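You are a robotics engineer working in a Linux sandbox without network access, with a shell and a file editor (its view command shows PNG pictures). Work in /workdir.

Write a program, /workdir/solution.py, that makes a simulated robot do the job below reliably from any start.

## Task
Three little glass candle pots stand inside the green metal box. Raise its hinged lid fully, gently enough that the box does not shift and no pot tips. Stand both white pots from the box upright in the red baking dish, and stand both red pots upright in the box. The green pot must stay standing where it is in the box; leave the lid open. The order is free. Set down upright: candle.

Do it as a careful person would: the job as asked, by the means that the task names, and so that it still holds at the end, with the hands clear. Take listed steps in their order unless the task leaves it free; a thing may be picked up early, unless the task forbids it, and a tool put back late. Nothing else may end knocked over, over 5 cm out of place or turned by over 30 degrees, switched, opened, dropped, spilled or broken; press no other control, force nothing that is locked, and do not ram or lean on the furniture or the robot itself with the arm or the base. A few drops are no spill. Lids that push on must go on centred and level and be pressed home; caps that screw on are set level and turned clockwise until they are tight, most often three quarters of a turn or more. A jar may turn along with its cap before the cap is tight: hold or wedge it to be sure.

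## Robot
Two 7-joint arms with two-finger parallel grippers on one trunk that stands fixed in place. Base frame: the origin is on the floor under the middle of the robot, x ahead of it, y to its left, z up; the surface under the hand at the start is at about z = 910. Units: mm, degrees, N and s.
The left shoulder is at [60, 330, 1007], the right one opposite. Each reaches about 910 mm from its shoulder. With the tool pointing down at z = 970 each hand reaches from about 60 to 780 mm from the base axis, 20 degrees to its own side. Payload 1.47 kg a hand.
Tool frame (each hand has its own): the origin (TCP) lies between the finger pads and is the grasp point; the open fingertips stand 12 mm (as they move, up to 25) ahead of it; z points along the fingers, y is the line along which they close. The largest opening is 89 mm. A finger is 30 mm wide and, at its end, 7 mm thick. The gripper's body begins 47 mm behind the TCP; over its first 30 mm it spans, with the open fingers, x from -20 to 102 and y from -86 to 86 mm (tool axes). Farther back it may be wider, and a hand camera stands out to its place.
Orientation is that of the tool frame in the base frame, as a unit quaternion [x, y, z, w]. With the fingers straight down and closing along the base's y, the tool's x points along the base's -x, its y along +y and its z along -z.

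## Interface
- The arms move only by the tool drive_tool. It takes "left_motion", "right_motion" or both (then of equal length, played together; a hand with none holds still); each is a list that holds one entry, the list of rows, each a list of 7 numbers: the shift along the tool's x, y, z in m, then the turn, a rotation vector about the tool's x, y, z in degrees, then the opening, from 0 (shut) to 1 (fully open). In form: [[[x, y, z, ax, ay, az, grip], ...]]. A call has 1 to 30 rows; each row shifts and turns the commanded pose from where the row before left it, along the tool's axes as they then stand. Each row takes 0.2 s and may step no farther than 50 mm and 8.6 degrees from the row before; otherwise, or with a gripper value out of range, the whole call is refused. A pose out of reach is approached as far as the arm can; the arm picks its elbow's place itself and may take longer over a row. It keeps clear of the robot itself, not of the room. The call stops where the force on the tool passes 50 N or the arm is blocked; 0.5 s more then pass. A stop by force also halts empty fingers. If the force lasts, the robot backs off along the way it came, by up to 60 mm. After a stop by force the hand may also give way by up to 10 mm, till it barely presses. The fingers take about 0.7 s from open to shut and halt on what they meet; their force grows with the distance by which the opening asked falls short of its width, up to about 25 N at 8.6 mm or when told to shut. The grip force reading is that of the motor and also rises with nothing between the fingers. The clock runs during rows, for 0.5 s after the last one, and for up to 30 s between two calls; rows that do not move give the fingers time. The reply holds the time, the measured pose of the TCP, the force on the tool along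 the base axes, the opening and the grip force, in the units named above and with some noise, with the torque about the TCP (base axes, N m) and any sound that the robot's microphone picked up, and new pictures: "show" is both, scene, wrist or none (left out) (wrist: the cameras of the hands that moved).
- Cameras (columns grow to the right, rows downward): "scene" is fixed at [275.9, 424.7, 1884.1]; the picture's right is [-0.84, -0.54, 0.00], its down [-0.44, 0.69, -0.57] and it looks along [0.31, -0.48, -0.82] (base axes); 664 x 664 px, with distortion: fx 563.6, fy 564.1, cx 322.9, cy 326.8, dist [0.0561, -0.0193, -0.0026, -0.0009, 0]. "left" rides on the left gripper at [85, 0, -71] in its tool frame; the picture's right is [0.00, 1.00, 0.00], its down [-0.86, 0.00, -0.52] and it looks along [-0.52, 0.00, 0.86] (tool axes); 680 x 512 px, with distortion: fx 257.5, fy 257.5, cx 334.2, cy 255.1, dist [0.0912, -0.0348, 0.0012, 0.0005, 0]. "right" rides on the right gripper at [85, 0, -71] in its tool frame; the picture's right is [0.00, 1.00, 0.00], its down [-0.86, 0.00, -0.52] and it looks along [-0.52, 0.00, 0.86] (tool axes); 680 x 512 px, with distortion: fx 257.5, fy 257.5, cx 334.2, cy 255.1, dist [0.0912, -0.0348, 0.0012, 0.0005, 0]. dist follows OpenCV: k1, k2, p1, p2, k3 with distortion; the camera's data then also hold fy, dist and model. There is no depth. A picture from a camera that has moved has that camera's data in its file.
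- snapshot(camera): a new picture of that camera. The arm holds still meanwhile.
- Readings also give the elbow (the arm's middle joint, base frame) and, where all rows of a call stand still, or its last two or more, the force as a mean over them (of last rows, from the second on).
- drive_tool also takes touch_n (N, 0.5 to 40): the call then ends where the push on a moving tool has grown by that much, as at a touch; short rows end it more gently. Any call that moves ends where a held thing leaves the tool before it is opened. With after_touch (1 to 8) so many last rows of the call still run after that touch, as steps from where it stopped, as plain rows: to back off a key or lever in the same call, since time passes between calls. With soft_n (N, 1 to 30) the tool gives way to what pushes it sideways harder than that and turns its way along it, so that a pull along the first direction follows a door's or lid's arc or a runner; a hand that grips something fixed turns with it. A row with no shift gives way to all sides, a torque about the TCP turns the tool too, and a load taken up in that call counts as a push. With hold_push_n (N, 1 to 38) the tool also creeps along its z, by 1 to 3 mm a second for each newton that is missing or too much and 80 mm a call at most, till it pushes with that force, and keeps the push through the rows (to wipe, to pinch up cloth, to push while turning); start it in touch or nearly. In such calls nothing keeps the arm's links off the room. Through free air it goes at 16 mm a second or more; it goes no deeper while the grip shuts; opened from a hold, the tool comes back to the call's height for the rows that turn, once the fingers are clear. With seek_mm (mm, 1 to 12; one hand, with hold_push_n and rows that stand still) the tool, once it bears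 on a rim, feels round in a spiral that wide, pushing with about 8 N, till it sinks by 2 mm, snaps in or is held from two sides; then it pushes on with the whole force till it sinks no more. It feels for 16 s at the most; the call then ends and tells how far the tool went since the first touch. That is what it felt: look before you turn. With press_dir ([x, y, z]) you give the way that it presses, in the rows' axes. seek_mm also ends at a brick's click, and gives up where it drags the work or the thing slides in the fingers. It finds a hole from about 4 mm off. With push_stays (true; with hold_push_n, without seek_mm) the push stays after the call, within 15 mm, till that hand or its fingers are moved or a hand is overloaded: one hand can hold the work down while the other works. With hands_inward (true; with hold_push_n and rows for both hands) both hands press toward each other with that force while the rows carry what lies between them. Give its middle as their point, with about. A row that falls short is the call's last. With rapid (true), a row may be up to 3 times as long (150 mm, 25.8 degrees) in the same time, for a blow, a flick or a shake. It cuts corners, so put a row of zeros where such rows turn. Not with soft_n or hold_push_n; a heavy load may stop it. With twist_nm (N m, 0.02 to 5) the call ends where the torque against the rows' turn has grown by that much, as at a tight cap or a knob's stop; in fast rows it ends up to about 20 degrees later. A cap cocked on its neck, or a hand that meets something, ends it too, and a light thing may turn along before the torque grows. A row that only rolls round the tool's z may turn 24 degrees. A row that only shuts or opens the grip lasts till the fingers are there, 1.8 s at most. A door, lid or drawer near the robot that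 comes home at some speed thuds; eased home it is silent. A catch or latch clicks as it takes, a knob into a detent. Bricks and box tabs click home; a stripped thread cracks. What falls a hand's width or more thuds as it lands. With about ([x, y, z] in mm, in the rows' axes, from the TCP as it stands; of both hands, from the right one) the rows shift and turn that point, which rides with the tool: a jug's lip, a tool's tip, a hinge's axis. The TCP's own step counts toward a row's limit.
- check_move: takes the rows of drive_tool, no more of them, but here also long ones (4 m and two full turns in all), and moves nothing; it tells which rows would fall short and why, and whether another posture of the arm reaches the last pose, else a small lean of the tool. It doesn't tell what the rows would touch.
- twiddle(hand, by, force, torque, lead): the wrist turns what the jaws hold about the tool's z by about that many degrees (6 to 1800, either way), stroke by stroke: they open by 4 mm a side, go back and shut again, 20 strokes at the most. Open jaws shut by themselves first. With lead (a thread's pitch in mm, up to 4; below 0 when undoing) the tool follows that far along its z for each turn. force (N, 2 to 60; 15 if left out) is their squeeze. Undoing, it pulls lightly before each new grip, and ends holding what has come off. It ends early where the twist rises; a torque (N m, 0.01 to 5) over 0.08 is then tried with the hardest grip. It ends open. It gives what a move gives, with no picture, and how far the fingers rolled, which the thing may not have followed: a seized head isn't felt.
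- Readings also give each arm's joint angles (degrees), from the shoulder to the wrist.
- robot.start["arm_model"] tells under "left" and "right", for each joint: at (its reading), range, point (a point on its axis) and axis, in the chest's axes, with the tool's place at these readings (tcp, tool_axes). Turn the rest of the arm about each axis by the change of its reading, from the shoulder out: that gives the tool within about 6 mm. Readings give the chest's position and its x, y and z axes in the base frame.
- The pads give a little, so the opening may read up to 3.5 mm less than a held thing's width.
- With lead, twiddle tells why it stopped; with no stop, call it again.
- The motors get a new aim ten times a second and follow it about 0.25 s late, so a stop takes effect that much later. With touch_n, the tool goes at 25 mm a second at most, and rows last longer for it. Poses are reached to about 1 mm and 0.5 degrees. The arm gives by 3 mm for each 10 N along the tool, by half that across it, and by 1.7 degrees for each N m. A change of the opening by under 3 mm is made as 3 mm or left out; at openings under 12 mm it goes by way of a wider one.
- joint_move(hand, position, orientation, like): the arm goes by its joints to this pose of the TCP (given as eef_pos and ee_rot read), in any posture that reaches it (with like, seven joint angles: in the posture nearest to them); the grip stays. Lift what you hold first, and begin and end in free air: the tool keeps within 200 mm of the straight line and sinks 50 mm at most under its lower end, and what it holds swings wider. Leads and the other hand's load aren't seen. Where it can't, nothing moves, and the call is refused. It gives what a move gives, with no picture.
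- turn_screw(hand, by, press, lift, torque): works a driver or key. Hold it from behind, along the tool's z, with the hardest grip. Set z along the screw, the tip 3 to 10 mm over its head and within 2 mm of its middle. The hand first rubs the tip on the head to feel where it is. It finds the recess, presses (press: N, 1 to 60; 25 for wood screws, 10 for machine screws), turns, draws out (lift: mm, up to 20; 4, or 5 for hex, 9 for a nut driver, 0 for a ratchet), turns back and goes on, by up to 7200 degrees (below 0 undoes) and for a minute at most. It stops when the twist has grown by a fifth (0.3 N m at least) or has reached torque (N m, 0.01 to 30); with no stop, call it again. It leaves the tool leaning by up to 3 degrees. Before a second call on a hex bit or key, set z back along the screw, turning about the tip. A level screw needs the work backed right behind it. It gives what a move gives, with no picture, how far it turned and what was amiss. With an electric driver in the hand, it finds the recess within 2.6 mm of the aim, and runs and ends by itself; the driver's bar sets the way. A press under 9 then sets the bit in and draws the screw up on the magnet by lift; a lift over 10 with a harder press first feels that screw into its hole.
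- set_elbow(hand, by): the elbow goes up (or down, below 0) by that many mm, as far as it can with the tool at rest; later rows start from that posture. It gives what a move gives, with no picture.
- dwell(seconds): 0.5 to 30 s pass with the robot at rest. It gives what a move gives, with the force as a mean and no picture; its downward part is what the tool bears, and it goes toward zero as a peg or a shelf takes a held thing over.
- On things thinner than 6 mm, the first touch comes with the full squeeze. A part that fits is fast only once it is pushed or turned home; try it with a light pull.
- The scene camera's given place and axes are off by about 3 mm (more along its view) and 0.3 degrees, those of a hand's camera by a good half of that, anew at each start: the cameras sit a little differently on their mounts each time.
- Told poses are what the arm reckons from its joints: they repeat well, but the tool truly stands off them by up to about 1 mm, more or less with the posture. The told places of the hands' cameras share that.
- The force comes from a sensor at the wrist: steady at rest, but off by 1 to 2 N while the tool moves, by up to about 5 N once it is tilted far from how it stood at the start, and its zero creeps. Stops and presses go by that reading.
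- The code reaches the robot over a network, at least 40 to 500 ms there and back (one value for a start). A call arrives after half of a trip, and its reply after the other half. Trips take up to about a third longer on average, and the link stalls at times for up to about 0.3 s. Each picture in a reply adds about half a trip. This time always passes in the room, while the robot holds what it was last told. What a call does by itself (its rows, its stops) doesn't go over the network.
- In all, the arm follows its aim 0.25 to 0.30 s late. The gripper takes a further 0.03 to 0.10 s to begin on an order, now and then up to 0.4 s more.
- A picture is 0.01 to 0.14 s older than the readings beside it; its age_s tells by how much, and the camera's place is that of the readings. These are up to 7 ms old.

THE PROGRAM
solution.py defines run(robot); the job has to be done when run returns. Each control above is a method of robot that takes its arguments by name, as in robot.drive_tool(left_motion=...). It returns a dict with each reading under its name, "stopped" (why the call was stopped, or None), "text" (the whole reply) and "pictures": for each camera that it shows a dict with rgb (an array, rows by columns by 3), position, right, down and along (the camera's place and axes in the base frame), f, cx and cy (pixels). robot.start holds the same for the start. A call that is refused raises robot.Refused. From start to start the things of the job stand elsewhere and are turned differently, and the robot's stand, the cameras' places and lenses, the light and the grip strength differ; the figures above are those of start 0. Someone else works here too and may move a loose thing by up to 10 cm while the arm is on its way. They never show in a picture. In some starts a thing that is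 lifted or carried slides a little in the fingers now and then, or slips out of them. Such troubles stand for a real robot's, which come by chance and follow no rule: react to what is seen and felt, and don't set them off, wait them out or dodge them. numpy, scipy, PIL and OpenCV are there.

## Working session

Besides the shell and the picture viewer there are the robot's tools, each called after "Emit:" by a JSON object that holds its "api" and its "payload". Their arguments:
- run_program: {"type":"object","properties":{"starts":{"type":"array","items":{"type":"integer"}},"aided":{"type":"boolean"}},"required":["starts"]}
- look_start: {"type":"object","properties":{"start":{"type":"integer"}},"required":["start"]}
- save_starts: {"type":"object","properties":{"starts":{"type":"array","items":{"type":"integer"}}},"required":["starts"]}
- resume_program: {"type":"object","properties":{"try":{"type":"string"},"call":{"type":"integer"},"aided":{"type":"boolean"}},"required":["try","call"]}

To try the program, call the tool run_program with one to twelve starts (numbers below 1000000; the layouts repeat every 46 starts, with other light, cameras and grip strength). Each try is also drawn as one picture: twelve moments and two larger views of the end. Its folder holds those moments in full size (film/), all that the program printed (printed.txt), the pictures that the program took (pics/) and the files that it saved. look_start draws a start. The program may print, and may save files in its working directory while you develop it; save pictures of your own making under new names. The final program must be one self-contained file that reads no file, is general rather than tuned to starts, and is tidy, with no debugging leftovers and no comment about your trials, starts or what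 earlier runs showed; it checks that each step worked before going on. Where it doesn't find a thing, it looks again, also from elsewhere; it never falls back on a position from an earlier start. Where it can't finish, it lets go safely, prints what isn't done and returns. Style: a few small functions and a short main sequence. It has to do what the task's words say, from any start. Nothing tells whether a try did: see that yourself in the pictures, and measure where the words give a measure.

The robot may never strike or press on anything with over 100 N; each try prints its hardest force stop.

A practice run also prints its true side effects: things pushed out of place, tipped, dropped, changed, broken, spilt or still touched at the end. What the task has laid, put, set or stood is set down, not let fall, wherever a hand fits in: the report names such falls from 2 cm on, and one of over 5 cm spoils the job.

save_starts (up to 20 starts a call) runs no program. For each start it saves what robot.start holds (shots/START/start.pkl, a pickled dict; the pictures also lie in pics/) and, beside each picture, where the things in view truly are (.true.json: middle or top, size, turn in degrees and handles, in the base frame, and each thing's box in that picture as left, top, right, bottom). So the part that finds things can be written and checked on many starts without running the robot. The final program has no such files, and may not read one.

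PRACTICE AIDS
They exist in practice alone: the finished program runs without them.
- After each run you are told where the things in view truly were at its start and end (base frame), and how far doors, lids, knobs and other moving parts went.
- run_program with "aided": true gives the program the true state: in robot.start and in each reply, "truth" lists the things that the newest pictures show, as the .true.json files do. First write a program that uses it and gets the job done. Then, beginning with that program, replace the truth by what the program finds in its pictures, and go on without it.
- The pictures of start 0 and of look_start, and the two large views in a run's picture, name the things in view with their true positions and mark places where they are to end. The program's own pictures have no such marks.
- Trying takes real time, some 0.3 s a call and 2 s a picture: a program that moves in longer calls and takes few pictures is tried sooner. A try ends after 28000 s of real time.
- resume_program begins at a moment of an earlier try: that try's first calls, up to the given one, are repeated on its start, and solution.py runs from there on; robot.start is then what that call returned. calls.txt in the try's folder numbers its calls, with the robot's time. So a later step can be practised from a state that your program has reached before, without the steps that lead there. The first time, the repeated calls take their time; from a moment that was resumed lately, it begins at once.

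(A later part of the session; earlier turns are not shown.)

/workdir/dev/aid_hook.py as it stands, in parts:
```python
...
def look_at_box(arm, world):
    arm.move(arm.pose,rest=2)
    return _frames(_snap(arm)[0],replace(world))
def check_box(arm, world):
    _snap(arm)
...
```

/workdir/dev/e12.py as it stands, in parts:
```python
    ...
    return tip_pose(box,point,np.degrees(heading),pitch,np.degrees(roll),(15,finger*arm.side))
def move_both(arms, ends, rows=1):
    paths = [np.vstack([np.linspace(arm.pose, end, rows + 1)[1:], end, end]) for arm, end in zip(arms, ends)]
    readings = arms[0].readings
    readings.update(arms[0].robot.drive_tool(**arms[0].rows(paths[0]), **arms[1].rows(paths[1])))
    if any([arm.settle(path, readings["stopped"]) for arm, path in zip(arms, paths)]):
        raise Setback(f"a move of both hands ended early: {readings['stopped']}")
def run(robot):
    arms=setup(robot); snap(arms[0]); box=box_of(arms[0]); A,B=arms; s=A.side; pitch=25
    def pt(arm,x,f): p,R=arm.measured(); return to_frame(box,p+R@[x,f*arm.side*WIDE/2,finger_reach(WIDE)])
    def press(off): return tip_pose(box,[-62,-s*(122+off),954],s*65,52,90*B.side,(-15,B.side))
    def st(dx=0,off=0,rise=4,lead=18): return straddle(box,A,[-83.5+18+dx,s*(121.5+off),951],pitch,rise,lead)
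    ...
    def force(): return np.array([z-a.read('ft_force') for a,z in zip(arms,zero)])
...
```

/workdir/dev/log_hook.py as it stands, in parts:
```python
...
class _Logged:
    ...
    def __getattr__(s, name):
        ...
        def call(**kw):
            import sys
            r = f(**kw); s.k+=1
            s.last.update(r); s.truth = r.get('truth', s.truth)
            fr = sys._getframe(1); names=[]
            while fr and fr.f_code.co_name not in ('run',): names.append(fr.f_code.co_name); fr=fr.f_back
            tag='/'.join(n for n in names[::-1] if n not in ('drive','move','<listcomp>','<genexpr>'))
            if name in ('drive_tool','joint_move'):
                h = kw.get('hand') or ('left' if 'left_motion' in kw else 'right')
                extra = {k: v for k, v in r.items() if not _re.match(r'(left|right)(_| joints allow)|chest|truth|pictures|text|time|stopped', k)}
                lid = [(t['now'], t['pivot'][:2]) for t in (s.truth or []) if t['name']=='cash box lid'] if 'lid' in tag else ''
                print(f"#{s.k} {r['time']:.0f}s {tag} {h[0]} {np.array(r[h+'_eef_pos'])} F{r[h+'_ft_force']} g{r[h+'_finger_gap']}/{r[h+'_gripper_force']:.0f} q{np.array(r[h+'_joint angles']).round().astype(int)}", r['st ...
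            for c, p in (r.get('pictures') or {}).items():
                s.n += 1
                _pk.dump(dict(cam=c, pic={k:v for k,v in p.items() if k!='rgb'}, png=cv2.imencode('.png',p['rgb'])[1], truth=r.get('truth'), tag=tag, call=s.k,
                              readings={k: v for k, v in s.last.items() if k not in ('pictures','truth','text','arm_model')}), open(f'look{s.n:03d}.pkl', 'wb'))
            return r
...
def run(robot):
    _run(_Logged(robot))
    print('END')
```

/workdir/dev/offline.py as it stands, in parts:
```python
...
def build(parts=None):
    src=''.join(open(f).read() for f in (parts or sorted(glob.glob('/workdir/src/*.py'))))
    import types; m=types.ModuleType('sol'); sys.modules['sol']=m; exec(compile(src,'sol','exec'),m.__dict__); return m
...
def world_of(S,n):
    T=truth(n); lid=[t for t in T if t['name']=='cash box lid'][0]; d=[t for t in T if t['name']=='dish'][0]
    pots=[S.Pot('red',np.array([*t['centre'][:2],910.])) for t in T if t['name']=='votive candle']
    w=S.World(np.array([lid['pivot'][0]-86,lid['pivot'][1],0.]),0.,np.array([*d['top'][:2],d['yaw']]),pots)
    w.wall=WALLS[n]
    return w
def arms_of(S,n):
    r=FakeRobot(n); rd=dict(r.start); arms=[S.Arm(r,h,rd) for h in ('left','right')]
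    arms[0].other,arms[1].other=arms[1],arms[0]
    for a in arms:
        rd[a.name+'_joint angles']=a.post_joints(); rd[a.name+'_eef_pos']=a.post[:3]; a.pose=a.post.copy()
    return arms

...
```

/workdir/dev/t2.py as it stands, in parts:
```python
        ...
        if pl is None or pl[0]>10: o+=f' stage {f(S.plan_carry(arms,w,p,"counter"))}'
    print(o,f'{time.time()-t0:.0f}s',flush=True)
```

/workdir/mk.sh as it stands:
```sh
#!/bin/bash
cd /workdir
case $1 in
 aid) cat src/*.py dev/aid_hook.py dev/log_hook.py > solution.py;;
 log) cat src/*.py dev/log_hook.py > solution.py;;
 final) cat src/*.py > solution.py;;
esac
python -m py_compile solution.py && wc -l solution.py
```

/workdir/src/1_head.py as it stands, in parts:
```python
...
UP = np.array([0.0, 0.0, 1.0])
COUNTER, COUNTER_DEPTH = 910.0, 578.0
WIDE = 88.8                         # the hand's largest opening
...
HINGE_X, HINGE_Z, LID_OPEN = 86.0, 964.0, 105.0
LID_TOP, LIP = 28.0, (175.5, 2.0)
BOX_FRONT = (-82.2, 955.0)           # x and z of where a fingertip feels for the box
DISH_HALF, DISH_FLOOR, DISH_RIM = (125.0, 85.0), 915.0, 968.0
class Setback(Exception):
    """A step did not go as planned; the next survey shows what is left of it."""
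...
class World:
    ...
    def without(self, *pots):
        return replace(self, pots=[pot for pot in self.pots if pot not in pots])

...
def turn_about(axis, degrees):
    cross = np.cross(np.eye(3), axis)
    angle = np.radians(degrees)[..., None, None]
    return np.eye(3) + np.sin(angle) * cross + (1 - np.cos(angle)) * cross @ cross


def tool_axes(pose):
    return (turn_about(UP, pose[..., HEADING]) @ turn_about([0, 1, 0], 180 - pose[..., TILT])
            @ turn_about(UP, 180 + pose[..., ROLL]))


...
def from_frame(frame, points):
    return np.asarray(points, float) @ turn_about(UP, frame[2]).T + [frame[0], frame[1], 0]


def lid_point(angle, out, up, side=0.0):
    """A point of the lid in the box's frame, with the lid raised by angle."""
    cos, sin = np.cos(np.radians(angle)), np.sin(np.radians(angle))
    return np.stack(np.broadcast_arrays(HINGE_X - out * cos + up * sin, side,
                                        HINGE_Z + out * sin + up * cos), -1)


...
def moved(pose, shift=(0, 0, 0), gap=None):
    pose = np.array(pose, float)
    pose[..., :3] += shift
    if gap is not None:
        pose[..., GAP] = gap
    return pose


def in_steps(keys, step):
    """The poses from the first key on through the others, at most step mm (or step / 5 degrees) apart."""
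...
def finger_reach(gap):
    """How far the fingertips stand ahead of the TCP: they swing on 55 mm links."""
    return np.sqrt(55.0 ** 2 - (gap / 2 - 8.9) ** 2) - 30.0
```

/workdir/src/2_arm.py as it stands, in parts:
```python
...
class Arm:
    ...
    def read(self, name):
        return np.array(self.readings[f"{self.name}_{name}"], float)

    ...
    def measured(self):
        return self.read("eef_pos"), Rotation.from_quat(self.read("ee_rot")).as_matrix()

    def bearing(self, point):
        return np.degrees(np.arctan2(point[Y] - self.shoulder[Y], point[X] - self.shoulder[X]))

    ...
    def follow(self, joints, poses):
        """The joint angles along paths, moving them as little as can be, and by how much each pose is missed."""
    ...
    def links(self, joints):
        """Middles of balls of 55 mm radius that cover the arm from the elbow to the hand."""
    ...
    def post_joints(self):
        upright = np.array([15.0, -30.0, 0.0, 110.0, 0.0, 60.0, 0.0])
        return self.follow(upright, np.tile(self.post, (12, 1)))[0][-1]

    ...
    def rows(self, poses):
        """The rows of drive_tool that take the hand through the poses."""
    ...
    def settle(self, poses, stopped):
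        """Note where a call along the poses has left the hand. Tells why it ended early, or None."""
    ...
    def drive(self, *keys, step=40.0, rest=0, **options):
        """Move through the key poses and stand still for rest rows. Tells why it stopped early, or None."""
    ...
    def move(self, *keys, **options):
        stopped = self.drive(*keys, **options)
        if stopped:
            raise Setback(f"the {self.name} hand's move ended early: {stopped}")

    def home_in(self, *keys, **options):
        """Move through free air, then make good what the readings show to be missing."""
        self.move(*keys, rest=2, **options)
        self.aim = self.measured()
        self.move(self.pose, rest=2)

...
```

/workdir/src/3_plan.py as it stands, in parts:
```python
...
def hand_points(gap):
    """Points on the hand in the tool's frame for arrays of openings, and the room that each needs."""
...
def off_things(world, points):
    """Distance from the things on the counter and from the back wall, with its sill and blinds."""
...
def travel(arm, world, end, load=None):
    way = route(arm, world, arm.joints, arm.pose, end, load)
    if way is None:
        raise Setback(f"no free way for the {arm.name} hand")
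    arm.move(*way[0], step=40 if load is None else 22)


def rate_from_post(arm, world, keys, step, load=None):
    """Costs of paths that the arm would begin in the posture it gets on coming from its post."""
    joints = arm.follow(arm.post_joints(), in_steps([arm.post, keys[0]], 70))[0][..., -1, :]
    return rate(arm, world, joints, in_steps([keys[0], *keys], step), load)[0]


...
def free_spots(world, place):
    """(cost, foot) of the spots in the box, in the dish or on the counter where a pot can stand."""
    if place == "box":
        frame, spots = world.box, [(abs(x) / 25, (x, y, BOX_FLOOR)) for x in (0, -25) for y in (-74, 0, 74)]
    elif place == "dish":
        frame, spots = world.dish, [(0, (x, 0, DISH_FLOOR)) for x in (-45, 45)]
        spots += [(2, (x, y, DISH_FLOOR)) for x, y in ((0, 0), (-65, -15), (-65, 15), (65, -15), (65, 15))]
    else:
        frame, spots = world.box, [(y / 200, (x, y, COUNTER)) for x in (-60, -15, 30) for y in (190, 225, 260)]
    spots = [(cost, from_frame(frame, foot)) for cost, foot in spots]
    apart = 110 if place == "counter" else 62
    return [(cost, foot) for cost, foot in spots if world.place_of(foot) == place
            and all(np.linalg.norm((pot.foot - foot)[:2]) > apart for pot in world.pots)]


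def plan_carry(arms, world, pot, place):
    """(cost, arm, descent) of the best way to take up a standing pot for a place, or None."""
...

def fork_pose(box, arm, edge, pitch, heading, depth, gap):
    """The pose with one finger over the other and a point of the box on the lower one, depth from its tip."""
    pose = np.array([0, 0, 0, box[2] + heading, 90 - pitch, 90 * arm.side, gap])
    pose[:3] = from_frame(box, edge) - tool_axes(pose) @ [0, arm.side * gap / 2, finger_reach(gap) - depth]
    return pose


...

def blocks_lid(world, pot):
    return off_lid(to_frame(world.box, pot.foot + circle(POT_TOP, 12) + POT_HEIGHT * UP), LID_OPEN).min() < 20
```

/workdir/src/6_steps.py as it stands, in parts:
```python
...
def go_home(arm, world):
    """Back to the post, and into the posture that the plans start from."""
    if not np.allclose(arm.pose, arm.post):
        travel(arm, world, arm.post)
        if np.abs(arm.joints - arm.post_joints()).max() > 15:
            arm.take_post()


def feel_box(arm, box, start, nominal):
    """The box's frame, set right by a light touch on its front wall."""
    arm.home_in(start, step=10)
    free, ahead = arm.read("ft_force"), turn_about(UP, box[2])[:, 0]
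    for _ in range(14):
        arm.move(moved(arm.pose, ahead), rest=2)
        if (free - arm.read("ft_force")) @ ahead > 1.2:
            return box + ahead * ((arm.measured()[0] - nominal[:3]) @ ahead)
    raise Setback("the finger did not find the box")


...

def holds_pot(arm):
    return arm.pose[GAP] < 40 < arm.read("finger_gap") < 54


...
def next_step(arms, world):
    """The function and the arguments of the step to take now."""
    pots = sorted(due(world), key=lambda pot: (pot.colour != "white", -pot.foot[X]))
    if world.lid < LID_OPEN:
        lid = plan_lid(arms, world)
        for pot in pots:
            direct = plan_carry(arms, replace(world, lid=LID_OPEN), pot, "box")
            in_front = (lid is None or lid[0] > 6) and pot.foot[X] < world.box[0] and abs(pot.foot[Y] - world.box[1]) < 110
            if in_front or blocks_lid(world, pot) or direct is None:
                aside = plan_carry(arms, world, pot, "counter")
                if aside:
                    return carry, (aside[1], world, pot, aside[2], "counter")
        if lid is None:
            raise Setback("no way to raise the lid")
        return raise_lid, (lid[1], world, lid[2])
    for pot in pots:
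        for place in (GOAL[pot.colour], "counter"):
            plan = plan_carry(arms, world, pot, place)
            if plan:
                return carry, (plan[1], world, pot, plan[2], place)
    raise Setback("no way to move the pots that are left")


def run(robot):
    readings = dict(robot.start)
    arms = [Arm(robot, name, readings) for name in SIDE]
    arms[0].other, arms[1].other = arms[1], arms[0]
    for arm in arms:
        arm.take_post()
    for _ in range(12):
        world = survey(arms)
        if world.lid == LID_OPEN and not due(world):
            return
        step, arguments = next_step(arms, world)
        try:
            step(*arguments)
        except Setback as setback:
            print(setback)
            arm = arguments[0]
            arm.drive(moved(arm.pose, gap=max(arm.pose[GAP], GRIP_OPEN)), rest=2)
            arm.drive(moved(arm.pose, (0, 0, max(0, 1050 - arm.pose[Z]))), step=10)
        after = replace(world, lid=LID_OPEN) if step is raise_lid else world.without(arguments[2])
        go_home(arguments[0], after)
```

View /workdir/pics/m.png

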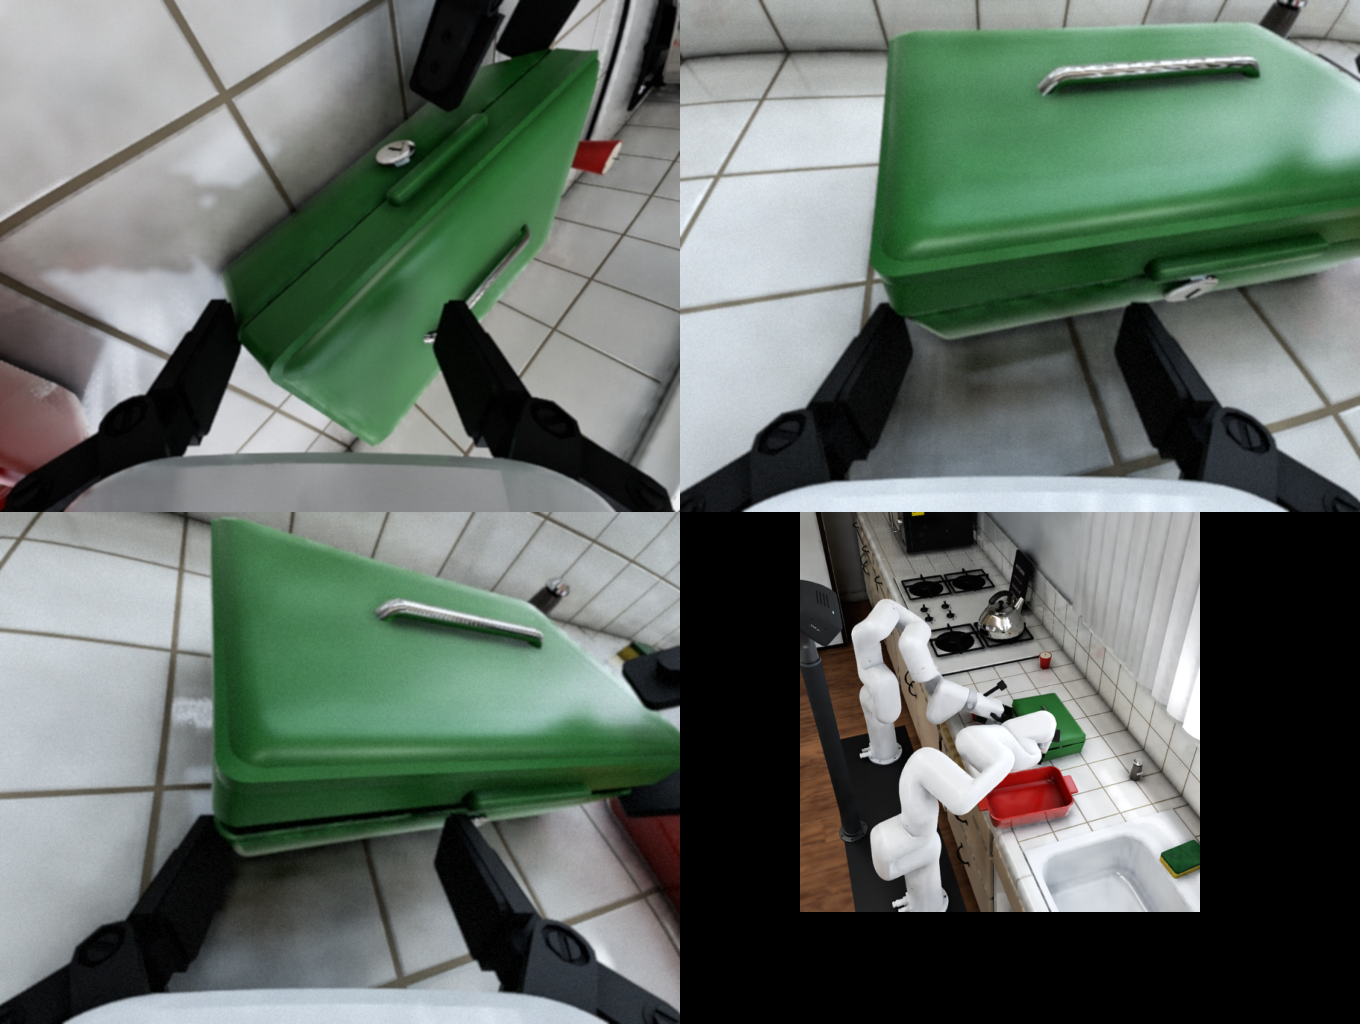

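```bash
cd /workdir; python - <<'EOF'
p='src/1_head.py'; s=open(p).read()
s=s.replace("BOX_FRONT = (-82.2, 955.0)           # x and z of where a fingertip feels for the box","BOX_WALL = (82.6, 122.4, 955.0)      # x and y of its outer walls at the height where it is held")
open(p,'w').write(s)
p='src/2_arm.py'; s=open(p).read()
s=s[:s.index("\n    def tug")]+'''

def move_both(arms, ends, rows=1):
    """Move both hands at once by a short way, then stand still to feel the forces."""
    paths = [np.vstack([np.linspace(arm.pose, end, rows + 1)[1:], end, end]) for arm, end in zip(arms, ends)]
    readings = arms[0].readings
    readings.update(arms[0].robot.drive_tool(**arms[0].rows(paths[0]), **arms[1].rows(paths[1])))
    if any([arm.settle(path, readings["stopped"]) for arm, path in zip(arms, paths)]):
        raise Setback(f"a move of both hands ended early: {readings['stopped']}")
'''
open(p,'w').write(s)
p='src/3_plan.py'; s=open(p).read()
a=s.index("def fork_pose"); b=s.index("def blocks_lid")
s=s[:a]+'''def finger_pose(box, arm, point, heading, pitch, roll, depth=0.0, gap=WIDE, finger=1):
    """The pose with a point of the box on the edge of the inner (1) or outer (-1) finger, depth from its tip.

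    The point, the heading and the roll are those for the left hand, and are mirrored for the right one."""
    pose = np.array([0, 0, 0, box[2] + arm.side * heading, 90 - pitch, arm.side * roll, gap])
    edge = [15, finger * arm.side * gap / 2, finger_reach(gap) - depth]
    pose[:3] = from_frame(box, np.multiply(point, (1, arm.side, 1))) - tool_axes(pose) @ edge
    return pose


def straddle(box, arm, pitch, rise=0.0, lag=16.0, off=(0, 0, 0)):
    """The pose round a front corner: the outer finger on the side wall, the inner one under the lip.

    The inner finger stands higher by rise and nearer to the robot by lag."""
    roll = -np.arcsin(rise / WIDE / np.cos(np.radians(pitch)))
    heading = np.arctan(np.tan(roll) * np.sin(np.radians(pitch))) - np.arcsin(lag / np.sqrt(WIDE ** 2 - rise ** 2))
    point = np.add((16 - BOX_WALL[X], BOX_WALL[Y], BOX_WALL[Z]), off)
    return finger_pose(box, arm, point, np.degrees(heading), pitch, np.degrees(roll), finger=-1)


def lifter_path(box, arm, first_pitch, last_pitch, last_heading, last_angle):
    """Key poses to get round the corner, to undo the catch, to swing the lid up and to leave.

    The lip keeps its place on the finger while the lid is heavy, as rubbing would drag the box. Meanwhile the
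    hand rolls, to close loosely round the lid's edge, so that the upper finger holds it back when it tips over."""
    def at(angle, side, heading, roll, point=LIP, depth=8.5, gap=WIDE):
        pitch = np.interp(angle, (20, 42, 90), (first_pitch, 42, last_pitch))
        heading += np.interp(angle, (45, 90), (0, last_heading))
        return finger_pose(box, arm, lid_point(angle, *point, side), heading, pitch, roll, depth, gap)

    come = [straddle(box, arm, first_pitch, off=off) for off in ((-25, 6, 100), (-25, 6, 6), (-5, 5, 0))]
    pry = [straddle(box, arm, first_pitch, rise, lag) for rise, lag in ((0, 16), (13, 16), (21, 12.5))]
    swing = [at(*key) for key in ((4.5, 35, -6, -12), (6, 31, 4, -6), (9, 22, 12, 10), (13, 16, 15, 35),
                                  (18, 12, 9, 62), (24, 12, 0, 90), (30, 12, 0, 90), (36, 12, 0, 90), (42, 12, 0, 90))]
    swing += [at(angle, 12, 0, 90, *key) for angle, *key in (
        (48, (172, 1), 12, 84), (54, (166, 0), 16, 76), (60, (166, 0), 22, 60), (66, (166, 0), 27, 44),
        (72, (166, 0), 29, 34), (78, (165, 0), 28, 34), (84, (163, 0), 26, 34), (90, (161, 0), 24, 36),
        (95, (159, 0), 22, 38), (100, (157, 0), 20, 40)) if angle <= last_angle]
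    loose = moved(swing[-1], gap=70)
    return come, pry, swing, [loose, moved(loose, -70 * tool_axes(loose)[:, 2])]


def holder_path(box, arm, along, heading, pitch):
    """Key poses to bring a fingertip down beside the box's side wall."""
    return [finger_pose(box, arm, (along, BOX_WALL[Y] + off, BOX_WALL[Z] + up), heading, pitch, 90)
            for off, up in ((35, 100), (8, 20), (4, 0))]


def best_path(arm, world, paths, costs):
    """(cost, settings) of the best of the paths, which are given by their settings and may touch the box."""
    keys = np.array(list(paths.values()))
    costs = costs + rate_from_post(arm, replace(world, lid=None), list(np.swapaxes(keys, 0, 1)), 25)
    return costs.min(), list(paths)[costs.argmin()]


def plan_lid(arms, world):
    """(cost, lifting arm, settings of lifter_path, settings of holder_path) to raise the lid best, or None."""
    options = []
    for arm in arms:
        ways = list(product((-58, -30), (-75, -55, -35, -15), (44, 52, 58)))
        hold = best_path(arm.other, world, {way: holder_path(world.box, arm.other, *way) for way in ways},
                         [(along + 58) / 20 + abs(heading + 55) / 40 + abs(pitch - 52) / 10 for along, heading, pitch in ways])
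        for last_angle in (100, 95, 90):
            ways = list(product((25, 33, 41), (34, 40, 46, 52), (0, 0.6 * arm.side * arm.bearing(world.box)), [last_angle]))
            lift = best_path(arm, world, {way: sum(lifter_path(world.box, arm, *way), []) for way in ways},
                             [(first - 25) / 5 + (52 - last) / 6 + abs(heading) / 6 + 100 - last_angle
                              for first, last, heading, _ in ways])
            if np.isfinite(lift[0] + hold[0]):
                options.append((lift[0] + hold[0], arm, lift[1], hold[1]))
                break
    return min(options, key=lambda option: option[0], default=None)


'''+s[b:]
open(p,'w').write(s)

p='src/6_steps.py'; s=open(p).read()
a=s.index("def feel_box"); b=s.index("def holds_pot")
s=s[:a]+'''def feel_front(arm, box):
    """Creep ahead until the inner finger meets the box's front wall, then ease off it."""
    free, ahead = arm.read("ft_force"), turn_about(UP, box[2])[:, X]
    for _ in range(12):
        arm.move(moved(arm.pose, ahead), rest=2)
        if (free - arm.read("ft_force")) @ ahead > 1.1:
            touched = arm.measured()[0] @ ahead
            arm.move(moved(arm.pose, -1.7 * ahead), rest=2)
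            return touched
    raise Setback("the finger did not find the front of the box")


def press_sides(arms, box, free, push):
    """Step both hands toward that push on the box's side walls. Tells the weaker one's push."""
    def pushes():
        return (free - [arm.read("ft_force") for arm in arms]) @ axes

    axes = turn_about(UP, box[2])
    steps = 0.35 * ([(0, -arm.side * push, -push / 8) for arm in arms] - pushes())
    move_both(arms, [moved(arm.pose, axes @ np.clip(step, -3, 3)) for arm, step in zip(arms, steps)])
    return min(-arm.side * force[Y] for arm, force in zip(arms, pushes()))


def undo_catch(arms, box, pry):
    """Hold the box down between both hands, as the catch would lift it whole, and ease the lip up.

    Tells where the box stands, going by the touches."""
    lifter, (ahead, across, _) = arms[0], turn_about(UP, box[2]).T
    front = feel_front(lifter, box)
    free = np.array([arm.read("ft_force") for arm in arms])
    if not any(press_sides(arms, box, free, 2.6) > 1.1 for _ in range(16)):
        raise Setback("the fingers did not find the sides of the box")
    touching = [arm.pose for arm in arms]
    box = box + ahead * (front - pry[0][:3] @ ahead) + across * ((lifter.measured()[0] - pry[0][:3]) @ across)
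    try:
        for push in (6, 10, 14, 18, 22, 22):
            press_sides(arms, box, free, push)
        for before, after in zip(pry, pry[1:]):
            move_both(arms, [lifter.pose + after - before, arms[1].pose], rows=8)
    finally:
        move_both(arms, [touching[0] + pry[-1] - pry[0], touching[1]], rows=8)
    return box


def raise_lid(arm, world, lift, hold):
    """One hand steadies the box; the other lifts the lid by its lip and eases it over to its stop."""
    travel(arm, world, np.array([world.box[0] - 60, world.box[1], 1090, 0, 31, 0, WIDE]))
    world = look_at_box(arm, world)
    (come, pry, _, _), holder = lifter_path(world.box, arm, *lift), holder_path(world.box, arm.other, *hold)
    travel(arm, world, come[0])
    travel(arm.other, world, holder[0])
    arm.move(come[0], rest=2)
    check_box(arm, world)
    for hand, keys in ((arm, come), (arm.other, holder)):
        hand.home_in(keys[0])
        hand.move(*keys[1:], step=5, touch_n=4, rest=2)
    free = arm.read("ft_force")[Z]
    _, _, swing, leave = lifter_path(undo_catch([arm, arm.other], world.box, pry), arm, *lift)
    arm.other.move(*holder[::-1], step=10)
    arm.move(*swing[:3], step=4, rest=2)
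    if not 0.7 < free - arm.read("ft_force")[Z] < 4.2:
        arm.drive(*swing[1::-1], *pry[::-1], *come[::-1], step=4)
        raise Setback("the lid did not come up with the finger")
    arm.move(*swing[3:], step=7, rest=2)
    arm.move(leave[0], step=4, rest=4)
    arm.move(leave[1], step=15)


'''+s[b:]
s=s.replace("return raise_lid, (lid[1], world, lid[2])","return raise_lid, (lid[1], world, lid[2], lid[3])")
s=s.replace("        go_home(arguments[0], after)","        for arm in (arguments[0].other, arguments[0]):\n            go_home(arm, after)")
open(p,'w').write(s)
p='dev/log_hook.py'; s=open(p).read()
s=s.replace("""r['stopped'] or '', extra or '', lid)""","""(r['stopped'] or '')[:70], extra or '', lid, f"R{r['right_eef_pos']} F{r['right_ft_force']}" if 'left_motion' in kw and 'right_motion' in kw else '')""")
s=s.replace("    print('END')","    print('END'+' '*1500)")
open(p,'w').write(s)
EOF
cat > dev/t4.py <<'EOF'
import sys; sys.path.insert(0,'dev')
from offline import *
from dataclasses import replace
S=build(); np.set_printoptions(precision=0,suppress=True,linewidth=200)
for n in map(int,sys.argv[1:]):
    try: w=world_of(S,n)
    except IndexError: print(n,'no dish'); continue
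    t0=time.time(); arms=arms_of(S,n); w.wall=max(w.wall,w.box[0]+260)
    o=f'{n} box {w.box} dish {w.dish} '
    for ww in (w,replace(w,pots=[])):
        p=S.plan_lid(arms,ww); o+=' | '+('NONE' if p is None else f'{p[1].name[0]} c{p[0]:.1f} {np.round(p[2])} {p[3]}')
    print(o,f'{time.time()-t0:.0f}s',flush=True)
EOF
export OMP_NUM_THREADS=1; (python dev/t4.py $(seq 0 19) > /tmp/a.txt &  python dev/t4.py $(seq 20 39) > /tmp/b.txt; wait); grep -v 'no dish' /tmp/a.txt /tmp/b.txt -h
```

```text
0 box [632.   0.   0.] dish [ 509. -330. -171.]  | l c6.8 [ 33  52   0 100] (-58, -35, 58) | l c6.8 [ 33  52   0 100] (-58, -35, 58) 1s
1 box [ 650. -123.    0.] dish [ 589. -375.   -7.]  | l c15.2 [ 33  34   0 100] (-58, -75, 58) | l c15.2 [ 33  34   0 100] (-58, -75, 58) 2s
2 box [604.   0.   0.] dish [ 542. -316.  157.]  | l c6.4 [ 33  52   0 100] (-58, -55, 52) | l c6.4 [ 33  52   0 100] (-58, -55, 52) 1s
3 box [550. -14.   0.] dish [ 500. -284.    0.]  | r c12.6 [ 41  52   0 100] (-58, -55, 58) | l c7.1 [ 33  52   0 100] (-58, -55, 58) 1s
4 box [700.   0.   0.] dish [ 582. -309.  -94.]  | l c10.7 [ 33  34   0 100] (-30, -35, 58) | l c10.7 [ 33  34   0 100] (-30, -35, 58) 2s
5 box [ 550. -133.    0.] dish [ 506. -363.    2.]  | NONE | NONE 3s
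6 box [613. -50.   0.] dish [ 576. -386. -168.]  | l c6.3 [ 33  46   0 100] (-58, -55, 52) | l c6.3 [ 33  46   0 100] (-58, -55, 52) 1s
7 box [585.  50.   0.] dish [ 407. -212.  175.]  | r c14.7 [ 41  52   0 100] (-58, -55, 52) | l c8.2 [ 33  52   0 100] (-58, -35, 58) 1s
8 box [585. -50.   0.] dish [ 573. -390.  173.]  | l c5.3 [ 33  52   0 100] (-58, -55, 52) | l c5.3 [ 33  52   0 100] (-58, -55, 52) 1s
9 box [600. -62.   0.] dish [ 550. -332.    0.]  | l c7.1 [ 33  52   0 100] (-58, -35, 58) | l c7.1 [ 33  52   0 100] (-58, -35, 58) 1s
10 box [546.   0.   0.] dish [ 530. -285. -176.]  | r c7.0 [ 33  52   0 100] (-58, -55, 52) | r c7.0 [ 33  52   0 100] (-58, -55, 52) 1s
11 box [650.  53.   0.] dish [ 605. -332. -150.]  | l c6.6 [ 33  52   0 100] (-58, -35, 52) | l c6.6 [ 33  52   0 100] (-58, -35, 52) 1s
12 box [600. -46.   0.] dish [ 550. -316.    0.]  | l c6.7 [ 33  52   0 100] (-58, -35, 58) | l c6.7 [ 33  52   0 100] (-58, -35, 58) 1s
13 box [600.  18.   0.] dish [ 555. -353.    0.]  | r c5.9 [ 33  52   0 100] (-58, -55, 52) | r c5.9 [ 33  52   0 100] (-58, -55, 52) 1s
14 box [748.  50.   0.] dish [ 696. -270. -157.]  | NONE | l c11.5 [ 33  34   0 100] (-58, -35, 52) 3s
15 box [600.  80.   0.] dish [ 472. -198.  176.]  | r c7.2 [ 41  46   0 100] (-58, -55, 52) | r c7.2 [ 41  46   0 100] (-58, -55, 52) 1s
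16 box [650. 167.   0.] dish [ 591. -161.   39.]  | l c8.2 [ 41  52   0 100] (-58, -55, 58) | l c8.2 [ 41  52   0 100] (-58, -55, 58) 2s
17 box [655.   0.   0.] dish [ 444. -242.  -85.]  | NONE | l c6.4 [ 33  46   0 100] (-58, -55, 52) 3s
18 box [550. 178.   0.] dish [ 544. -229.  -50.]  | r c19.2 [ 25.  46. -28. 100.] (-58, -55, 52) | r c19.2 [ 25.  46. -28. 100.] (-58, -55, 52) 2s
19 box [550.  51.   0.] dish [ 521. -385.  169.]  | r c5.8 [ 33  52   0 100] (-58, -55, 52) | r c5.8 [ 33  52   0 100] (-58, -55, 52) 2s
20 box [702.  50.   0.] dish [510. -86.  86.]  | NONE | NONE 3s
21 box [509.   0.   0.] dish [ 473. -246.    3.]  | l c17.1 [ 41  52   0 100] (-58, -75, 58) | l c17.1 [ 41  52   0 100] (-58, -75, 58) 2s
22 box [600. -72.   0.] dish [ 565. -325.  167.]  | l c11.1 [ 33  46   0 100] (-30, -75, 58) | l c11.1 [ 33  46   0 100] (-30, -75, 58) 2s
23 box [535.   0.   0.] dish [ 485. -270.    0.]  | l c7.6 [ 33  52   0 100] (-58, -55, 58) | l c7.6 [ 33  52   0 100] (-58, -55, 58) 1s
24 box [566.   0.   0.] dish [ 473. -286.  165.]  | r c17.0 [ 41  52   0 100] (-58, -55, 52) | l c6.9 [ 33  52   0 100] (-58, -55, 58) 2s
25 box [650. -74.   0.] dish [ 555. -335.    6.]  | NONE | l c10.8 [ 33  34   0 100] (-58, -15, 58) 3s
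26 box [600.  35.   0.] dish [ 569. -288.  -55.]  | r c5.6 [ 33  52   0 100] (-58, -55, 52) | r c5.6 [ 33  52   0 100] (-58, -55, 52) 1s
27 box [550. 152.   0.] dish [ 537. -179.  162.]  | r c5.7 [ 33  46   0 100] (-58, -55, 52) | r c5.7 [ 33  46   0 100] (-58, -55, 52) 2s
28 box [600.   8.   0.] dish [ 585. -316.  -28.]  | r c6.3 [ 33  52   0 100] (-58, -55, 52) | r c6.3 [ 33  52   0 100] (-58, -55, 52) 1s
29 box [550. -18.   0.] dish [ 482. -261.    0.]  | l c16.0 [ 33  52   0 100] (-58, -55, 52) | l c16.0 [ 33  52   0 100] (-58, -55, 52) 2s
30 box [550. -32.   0.] dish [ 492. -370.  115.]  | l c6.7 [ 33  52   0 100] (-58, -55, 58) | l c6.7 [ 33  52   0 100] (-58, -55, 58) 1s
31 box [600. -47.   0.] dish [ 550. -317.    0.]  | r c12.0 [ 25  52   0 100] (-58, -35, 58) | l c6.7 [ 33  52   0 100] (-58, -35, 58) 2s
32 box [600. -30.   0.] dish [ 550. -300.    0.]  | l c6.8 [ 33  52   0 100] (-58, -35, 58) | l c6.8 [ 33  52   0 100] (-58, -35, 58) 1s
33 box [600.  20.   0.] dish [ 591. -298.   86.]  | r c6.9 [ 33  52   0 100] (-58, -35, 58) | r c5.9 [ 33  52   0 100] (-58, -55, 52) 1s
34 box [559.   0.   0.] dish [ 487. -240.  176.]  | l c17.7 [ 33  52   0 100] (-30, -55, 52) | l c17.7 [ 33  52   0 100] (-30, -55, 52) 2s
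35 box [650. -74.   0.] dish [ 603. -320. -176.]  | l c19.1 [ 33  34   0 100] (-58, -75, 58) | l c19.1 [ 33  34   0 100] (-58, -75, 58) 2s
36 box [633. -50.   0.] dish [ 485. -384.   15.]  | r c8.1 [ 41  52   0 100] (-58, -35, 58) | l c6.8 [ 33  46   0 100] (-58, -55, 52) 2s
37 box [600. 160.   0.] dish [ 479. -141.  -36.]  | r c15.9 [ 41  34   0 100] (-30, -55, 58) | l c8.9 [ 41  52   0 100] (-58, -55, 58) 2s
38 box [600.  72.   0.] dish [ 471. -326.   14.]  | r c5.9 [ 33  46   0 100] (-58, -55, 52) | r c5.9 [ 33  46   0 100] (-58, -55, 52) 2s
39 box [626. -50.   0.] dish [ 565. -348.  -35.]  | l c7.2 [ 33  46   0 100] (-58, -35, 58) | l c7.2 [ 33  46   0 100] (-58, -35, 58) 2s
```

```bash
cd /workdir; cat > dev/t5.py <<'EOF'
import sys; sys.path.insert(0,'dev')
from offline import *
from dataclasses import replace
from itertools import product
S=build(); np.set_printoptions(precision=0,suppress=True,linewidth=200)
def detail(arm,w,keys):
    keys=[np.array(k) for k in keys]
    j=arm.follow(arm.post_joints(), S.in_steps([arm.post, keys[0]], 70))[0][-1]
    P=S.in_steps([keys[0],*keys],25); tr,miss=arm.follow(j,P)
    loc,need=S.hand_points(P[:,6]); hand=loc@np.swapaxes(S.tool_axes(P),-1,-2)+P[:,None,:3]; L=arm.links(tr)
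    r=(S.off_things(w,hand)-need); i=np.unravel_index(r.argmin(),r.shape)
    return f'hand {r.min():.1f}@{i[0]} pt{loc[i]} floor {(hand[...,2]-914-need).min():.0f} link {np.minimum(S.off_things(w,L),L[...,2]-910).min()-70:.0f} miss {miss.max():.1f} slack {np.minimum(tr-arm.range[:,0],arm.range[:,1]-tr).min(0)} bend {tr[:,3].min():.0f}-{tr[:,3].max():.0f} q6 {np.abs(tr[:,5]).min():.0f} swing {np.abs(np.diff(tr,axis=0)).max():.0f}'
for n in map(int,sys.argv[1:]):
    w=world_of(S,n); arms=arms_of(S,n); w.wall=max(w.wall,w.box[0]+260); w=replace(w,lid=None,pots=[]); print(n,w.wall)
    for a in arms:
        for p in (33,41,48): print(' lift',a.name,p,detail(a,w,sum(S.lifter_path(w.box,a,p,40,0,100),[])))
        for h,p in ((-55,52),(-90,62)): print(' hold',a.name,h,p,detail(a,w,S.holder_path(w.box,a,-58,h,p)))
print(arms[0].range.T)
EOF
OMP_NUM_THREADS=1 python dev/t5.py 5 20 18
```

```text
5 928.0
 lift left 33 hand 122.1@25 pt[-15.  86. -52.] floor 13 link 45 miss 0.0 slack [ 69.  64.  45.  36. 141.  83. 102.] bend 68-145 q6 0 swing 7
 lift left 41 hand 124.3@26 pt[-15.  86. -52.] floor 16 link 63 miss 0.0 slack [ 68.  76.  44.  40. 143.  92. 102.] bend 68-141 q6 0 swing 8
 lift left 48 hand 126.9@29 pt[-15.  86. -52.] floor 18 link 78 miss 0.0 slack [ 67.  78.  42.  44. 147. 101.  99.] bend 68-137 q6 6 swing 10
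 hold left -55 52 hand 211.3@5 pt[ 15. -51.  12.] floor 35 link 122 miss 0.0 slack [ 92. 105. 128.  55. 138. 116.  35.] bend 120-126 q6 21 swing 8
 hold left -90 62 hand 186.8@5 pt[-15. -51.  12.] floor 36 link 130 miss 0.0 slack [ 87.  99. 110.  75. 127. 108.  -0.] bend 98-106 q6 59 swing 3
 lift right 33 hand -3.4@10 pt[-15.  65. -32.] floor 13 link 18 miss 0.0 slack [150.  62. 112.   2. 140.  63. 116.] bend 109-179 q6 1 swing 9
 lift right 41 hand -4.5@5 pt[-25.  50. -47.] floor 16 link 27 miss 0.0 slack [149.  66. 127.   6. 141.  82. 120.] bend 109-175 q6 0 swing 9
 lift right 48 hand -3.5@5 pt[-25.  50. -47.] floor 18 link 36 miss 0.0 slack [149.  68. 137.  10. 141.  96. 121.] bend 109-171 q6 1 swing 7
 hold right -55 52 hand -3.2@5 pt[  0. -57.   0.] floor 35 link 67 miss 0.0 slack [101.  70. 107.  41. 156. 127.  46.] bend 127-140 q6 33 swing 4
 hold right -90 62 hand -0.5@5 pt[ 15. -57. -12.] floor 36 link 71 miss 0.0 slack [ 81.  71.  97.  59. 156. 101.  20.] bend 109-122 q6 61 swing 3
20 962.0
 lift left 33 hand -4.7@6 pt[-15.  86. -52.] floor 13 link 22 miss 0.0 slack [ 36.  72.  31.  35. 144.  67. 104.] bend 56-146 q6 1 swing 12
 lift left 41 hand 1.8@6 pt[-15.  76. -41.] floor 16 link 38 miss 0.1 slack [32. 74. 24. 44. 91. 75. 72.] bend 56-137 q6 1 swing 30
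 lift left 48 hand 5.4@6 pt[-15.  76. -41.] floor 18 link 51 miss 0.0 slack [143.  75. 124.  46. 118.  96.  94.] bend 53-135 q6 1 swing 15
 hold left -55 52 hand 102.9@5 pt[ 97.  14. -66.] floor 35 link 122 miss 0.0 slack [ 43.  86.  61.  73. 171. 126.  37.] bend 97-108 q6 31 swing 3
 hold left -90 62 hand 87.0@5 pt[ 15. -51.  12.] floor 36 link 130 miss 0.0 slack [ 30.  72.  61.  71. 160.  96.  18.] bend 68-83 q6 65 swing 4
 lift right 33 hand -4.7@6 pt[-15. -86. -52.] floor 13 link 4 miss 210.4 slack [ 25.  46.  22.   7. 135.  73. 100.] bend 4-134 q6 2 swing 26
 lift right 41 hand -3.5@3 pt[-15.  51.  12.] floor 16 link 25 miss 152.6 slack [142.  47. 112.   1.  81. 106.  68.] bend -2-123 q6 15 swing 38
 lift right 48 hand -3.5@21 pt[-15.  51.  12.] floor 18 link 43 miss 159.7 slack [141.  46. 132.  15. 109. 105.  84.] bend 12-122 q6 10 swing 41
 hold right -55 52 hand 13.6@5 pt[ 15. -86. -52.] floor 35 link 66 miss 0.0 slack [115.  91. 120.  83. 112. 120.  10.] bend 90-98 q6 47 swing 2
 hold right -90 62 hand 46.0@5 pt[ 25. -50. -47.] floor 36 link 85 miss 0.0 slack [126.  77. 123.  62. 115.  84. -10.] bend 59-73 q6 81 swing 4
18 854.0
 lift left 33 hand 86.1@61 pt[-15. -42.  18.] floor 13 link 40 miss 0.0 slack [151.  62. 118.  -1. 141.  63. 106.] bend 113-182 q6 0 swing 10
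 lift left 41 hand 86.1@62 pt[-15. -42.  18.] floor 16 link 63 miss 0.0 slack [146.  63. 135.   3. 149.  82. 113.] bend 113-178 q6 0 swing 8
 lift left 48 hand 86.1@65 pt[-15. -42.  18.] floor 18 link 78 miss 0.0 slack [148.  65. 145.   8. 148.  96. 115.] bend 113-173 q6 1 swing 7
 hold left -55 52 hand 242.0@0 pt[-58. -28. -80.] floor 35 link 122 miss 0.0 slack [104.  66. 104.  43. 153. 123.  44.] bend 125-138 q6 38 swing 4
 hold left -90 62 hand 229.0@0 pt[-58. -28. -80.] floor 36 link 130 miss 0.0 slack [ 85.  66.  98.  60. 151.  97.  18.] bend 106-121 q6 66 swing 3
 lift right 33 hand 86.1@61 pt[-15.  42.  18.] floor 13 link 45 miss 0.0 slack [ 62.  63.  40.  44. 145.  88.  99.] bend 52-137 q6 0 swing 6
 lift right 41 hand 86.1@62 pt[-15.  42.  18.] floor 16 link 63 miss 0.0 slack [ 61.  70.  38.  48. 148.  96.  98.] bend 52-133 q6 1 swing 7
 lift right 48 hand 86.1@65 pt[-15.  42.  18.] floor 18 link 78 miss 0.0 slack [ 60.  71.  35.  51. 149. 104.  96.] bend 52-130 q6 9 swing 9
 hold right -55 52 hand 65.4@5 pt[-15. -81. -75.] floor 35 link 90 miss 0.0 slack [101. 111. 139.  61. 137. 115.  39.] bend 115-120 q6 20 swing 5
 hold right -90 62 hand 77.4@5 pt[-15. -86. -52.] floor 36 link 110 miss 0.0 slack [ 97.  97. 123.  81. 128. 109.   5.] bend 93-100 q6 58 swing 3
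[[-175. -116. -175.   -3. -175.  -95. -175.]
 [ 175.  118.  175.  181.  175.  178.  175.]]
```

```bash
cd /workdir; python - <<'EOF'
p='src/3_plan.py'; s=open(p).read()
a=s.index("def holder_path"); b=s.index("def blocks_lid")
s=s[:a]+'''def holder_path(box, arm, along, heading, pitch):
    """Key poses to bring a fingertip down beside the box's side wall."""
    return [finger_pose(box, arm, (along, BOX_WALL[Y] + off, BOX_WALL[Z] + up), heading, pitch, 90)
            for off, up in ((30, 100), (6, 22), (3.5, 2))]


def best_path(arm, worlds, paths, costs):
    """(cost, settings) of the best of the paths, which are given by their settings."""
    keys = list(np.swapaxes(list(paths.values()), 0, 1))
    costs = costs + np.mean([rate_from_post(arm, world, keys, 25) for world in worlds], 0)
    return costs.min(), list(paths)[costs.argmin()]


def plan_lid(arms, world):
    """(cost, lifting arm, settings of lifter_path, settings of holder_path) to raise the lid best, or None."""
    options, ajar, boxless = [], replace(world, lid=2.0), replace(world, lid=None)
    for arm in arms:
        ways = list(product((-58, -30), (-88, -72, -55, -35, -15), (44, 52, 58, 62)))
        hold = best_path(arm.other, (ajar, boxless), {way: holder_path(world.box, arm.other, *way) for way in ways},
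                         [(along + 58) / 20 + abs(heading + 55) / 40 + abs(pitch - 52) / 8 for along, heading, pitch in ways])
        for last_angle in (100, 95, 90):
            ways = list(product((25, 33, 41, 48), (34, 40, 46, 52), (0, 0.6 * arm.side * arm.bearing(world.box)), [last_angle]))
            lift = best_path(arm, (boxless,), {way: sum(lifter_path(world.box, arm, *way), []) for way in ways},
                             [abs(first - 28) / 4 + (52 - last) / 6 + abs(heading) / 6 + 100 - last_angle
                              for first, last, heading, _ in ways])
            if np.isfinite(lift[0] + hold[0]):
                options.append((lift[0] + hold[0], arm, lift[1], hold[1]))
                break
    return min(options, key=lambda option: option[0], default=None)


'''+s[b:]
open(p,'w').write(s)
p='src/6_steps.py'; s=open(p).read()
s=s.replace("(lid is None or lid[0] > 6) and pot.foot[X] < world.box[0] and abs(pot.foot[Y] - world.box[1]) < 110","plan_lid(arms, world.without(pot))[0] < (np.inf if lid is None else lid[0] - 4)")
open(p,'w').write(s)
p='src/3_plan.py'; s=open(p).read()
s=s.replace("[(y / 200, (x, y, COUNTER)) for x in (-60, -15, 30) for y in (190, 225, 260)]","[(y / 200, (x, y, COUNTER)) for x in (-60, -15, 30) for y in (225, 260, 295)]")
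open(p,'w').write(s)
EOF
export OMP_NUM_THREADS=1; (python dev/t4.py 1 5 14 21 > /tmp/a.txt &  python dev/t4.py 20 29 34 35 > /tmp/b.txt; wait); grep -v 'no dish' /tmp/a.txt /tmp/b.txt -h; ./mk.sh aid
```

```text
1 box [ 650. -123.    0.] dish [ 589. -375.   -7.]  | l c17.7 [ 33  34   0 100] (-58, -72, 52) | l c17.7 [ 33  34   0 100] (-58, -72, 52) 3s
5 box [ 550. -133.    0.] dish [ 506. -363.    2.]  | l c16.7 [ 33  46   0 100] (-58, -15, 62) | l c16.7 [ 33  46   0 100] (-58, -15, 62) 3s
14 box [748.  50.   0.] dish [ 696. -270. -157.]  | NONE | l c14.9 [ 33  34   0 100] (-58, -35, 52) 4s
21 box [509.   0.   0.] dish [ 473. -246.    3.]  | l c15.9 [ 41  52   0 100] (-58, -88, 58) | l c15.9 [ 41  52   0 100] (-58, -88, 58) 3s
20 box [702.  50.   0.] dish [510. -86.  86.]  | l c18.3 [ 48  40   0 100] (-58, -35, 52) | l c18.3 [ 48  40   0 100] (-58, -35, 52) 3s
29 box [550. -18.   0.] dish [ 482. -261.    0.]  | l c14.8 [ 33  52   0 100] (-58, -88, 52) | l c14.8 [ 33  52   0 100] (-58, -88, 52) 3s
34 box [559.   0.   0.] dish [ 487. -240.  176.]  | l c15.5 [ 33  52   0 100] (-58, -88, 52) | l c15.5 [ 33  52   0 100] (-58, -88, 52) 3s
35 box [650. -74.   0.] dish [ 603. -320. -176.]  | l c16.2 [ 33  34   0 100] (-58, -88, 58) | l c16.2 [ 33  34   0 100] (-58, -88, 58) 3s
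825 solution.py
```

```bash
cd /workdir; python - <<'EOF'
p='src/3_plan.py'; s=open(p).read()
s=s.replace('''to raise the lid best, or None."""
    options, ajar, boxless = [], replace''','''to raise the lid best."""
    options, ajar, boxless = [], replace''')
s=s.replace('''            if np.isfinite(lift[0] + hold[0]):
                options.append((lift[0] + hold[0], arm, lift[1], hold[1]))
                break
    return min(options, key=lambda option: option[0], default=None)
''','''            options.append((lift[0] + hold[0], arm, lift[1], hold[1]))
            if np.isfinite(lift[0]):
                break
    return min(options, key=lambda option: option[0])
''')
open(p,'w').write(s)
p='src/6_steps.py'; s=open(p).read()
a=s.index("        lid = plan_lid(arms, world)"); b=s.index("    for pot in pots:\n        for place")
s=s[:a]+'''        unhindered = plan_lid(arms, replace(world, pots=[]))[0]
        for pot in pots:
            if (blocks_lid(world, pot) or plan_lid(arms, replace(world, pots=[pot]))[0] > unhindered + 4
                    or not plan_carry(arms, replace(world, lid=LID_OPEN), pot, "box")):
                aside = plan_carry(arms, world, pot, "counter")
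                if aside:
                    return carry, (aside[1], world, pot, aside[2], "counter")
        cost, arm, lift, hold = plan_lid(arms, world)
        if np.isinf(cost):
            raise Setback("no way to raise the lid")
        return raise_lid, (arm, world, lift, hold)
'''+s[b:]
open(p,'w').write(s)
EOF
./mk.sh aid
cat > dev/sum.py <<'EOF'
import sys,glob,re
for d in sorted(glob.glob(f'/workdir/runs/{int(sys.argv[1]):03d}_*'),key=lambda d:int(d.split('start')[-1])):
    if len(sys.argv)>2 and d.split('start')[-1] not in sys.argv[2:]: continue
    print('==',d.split('/')[-1])
    for l in open(d+'/printed.txt'):
        l=l.rstrip()
        if l.startswith('#'):
            if 'heard' in l or ('stopped' in l and 'set_down' not in l): print('   ',l[:230])
        elif l.startswith('WORLD'): w=l
        elif l.startswith('STEP'): print(re.sub(r'np\.float64|array|\s(?=\s)','',l)[:150], re.search(r'box \[[^\]]*\]',w).group(0))
        elif l.startswith('HELD'): pass
        elif l.strip(): print(l[:200])
EOF
```

```text
825 solution.py
```

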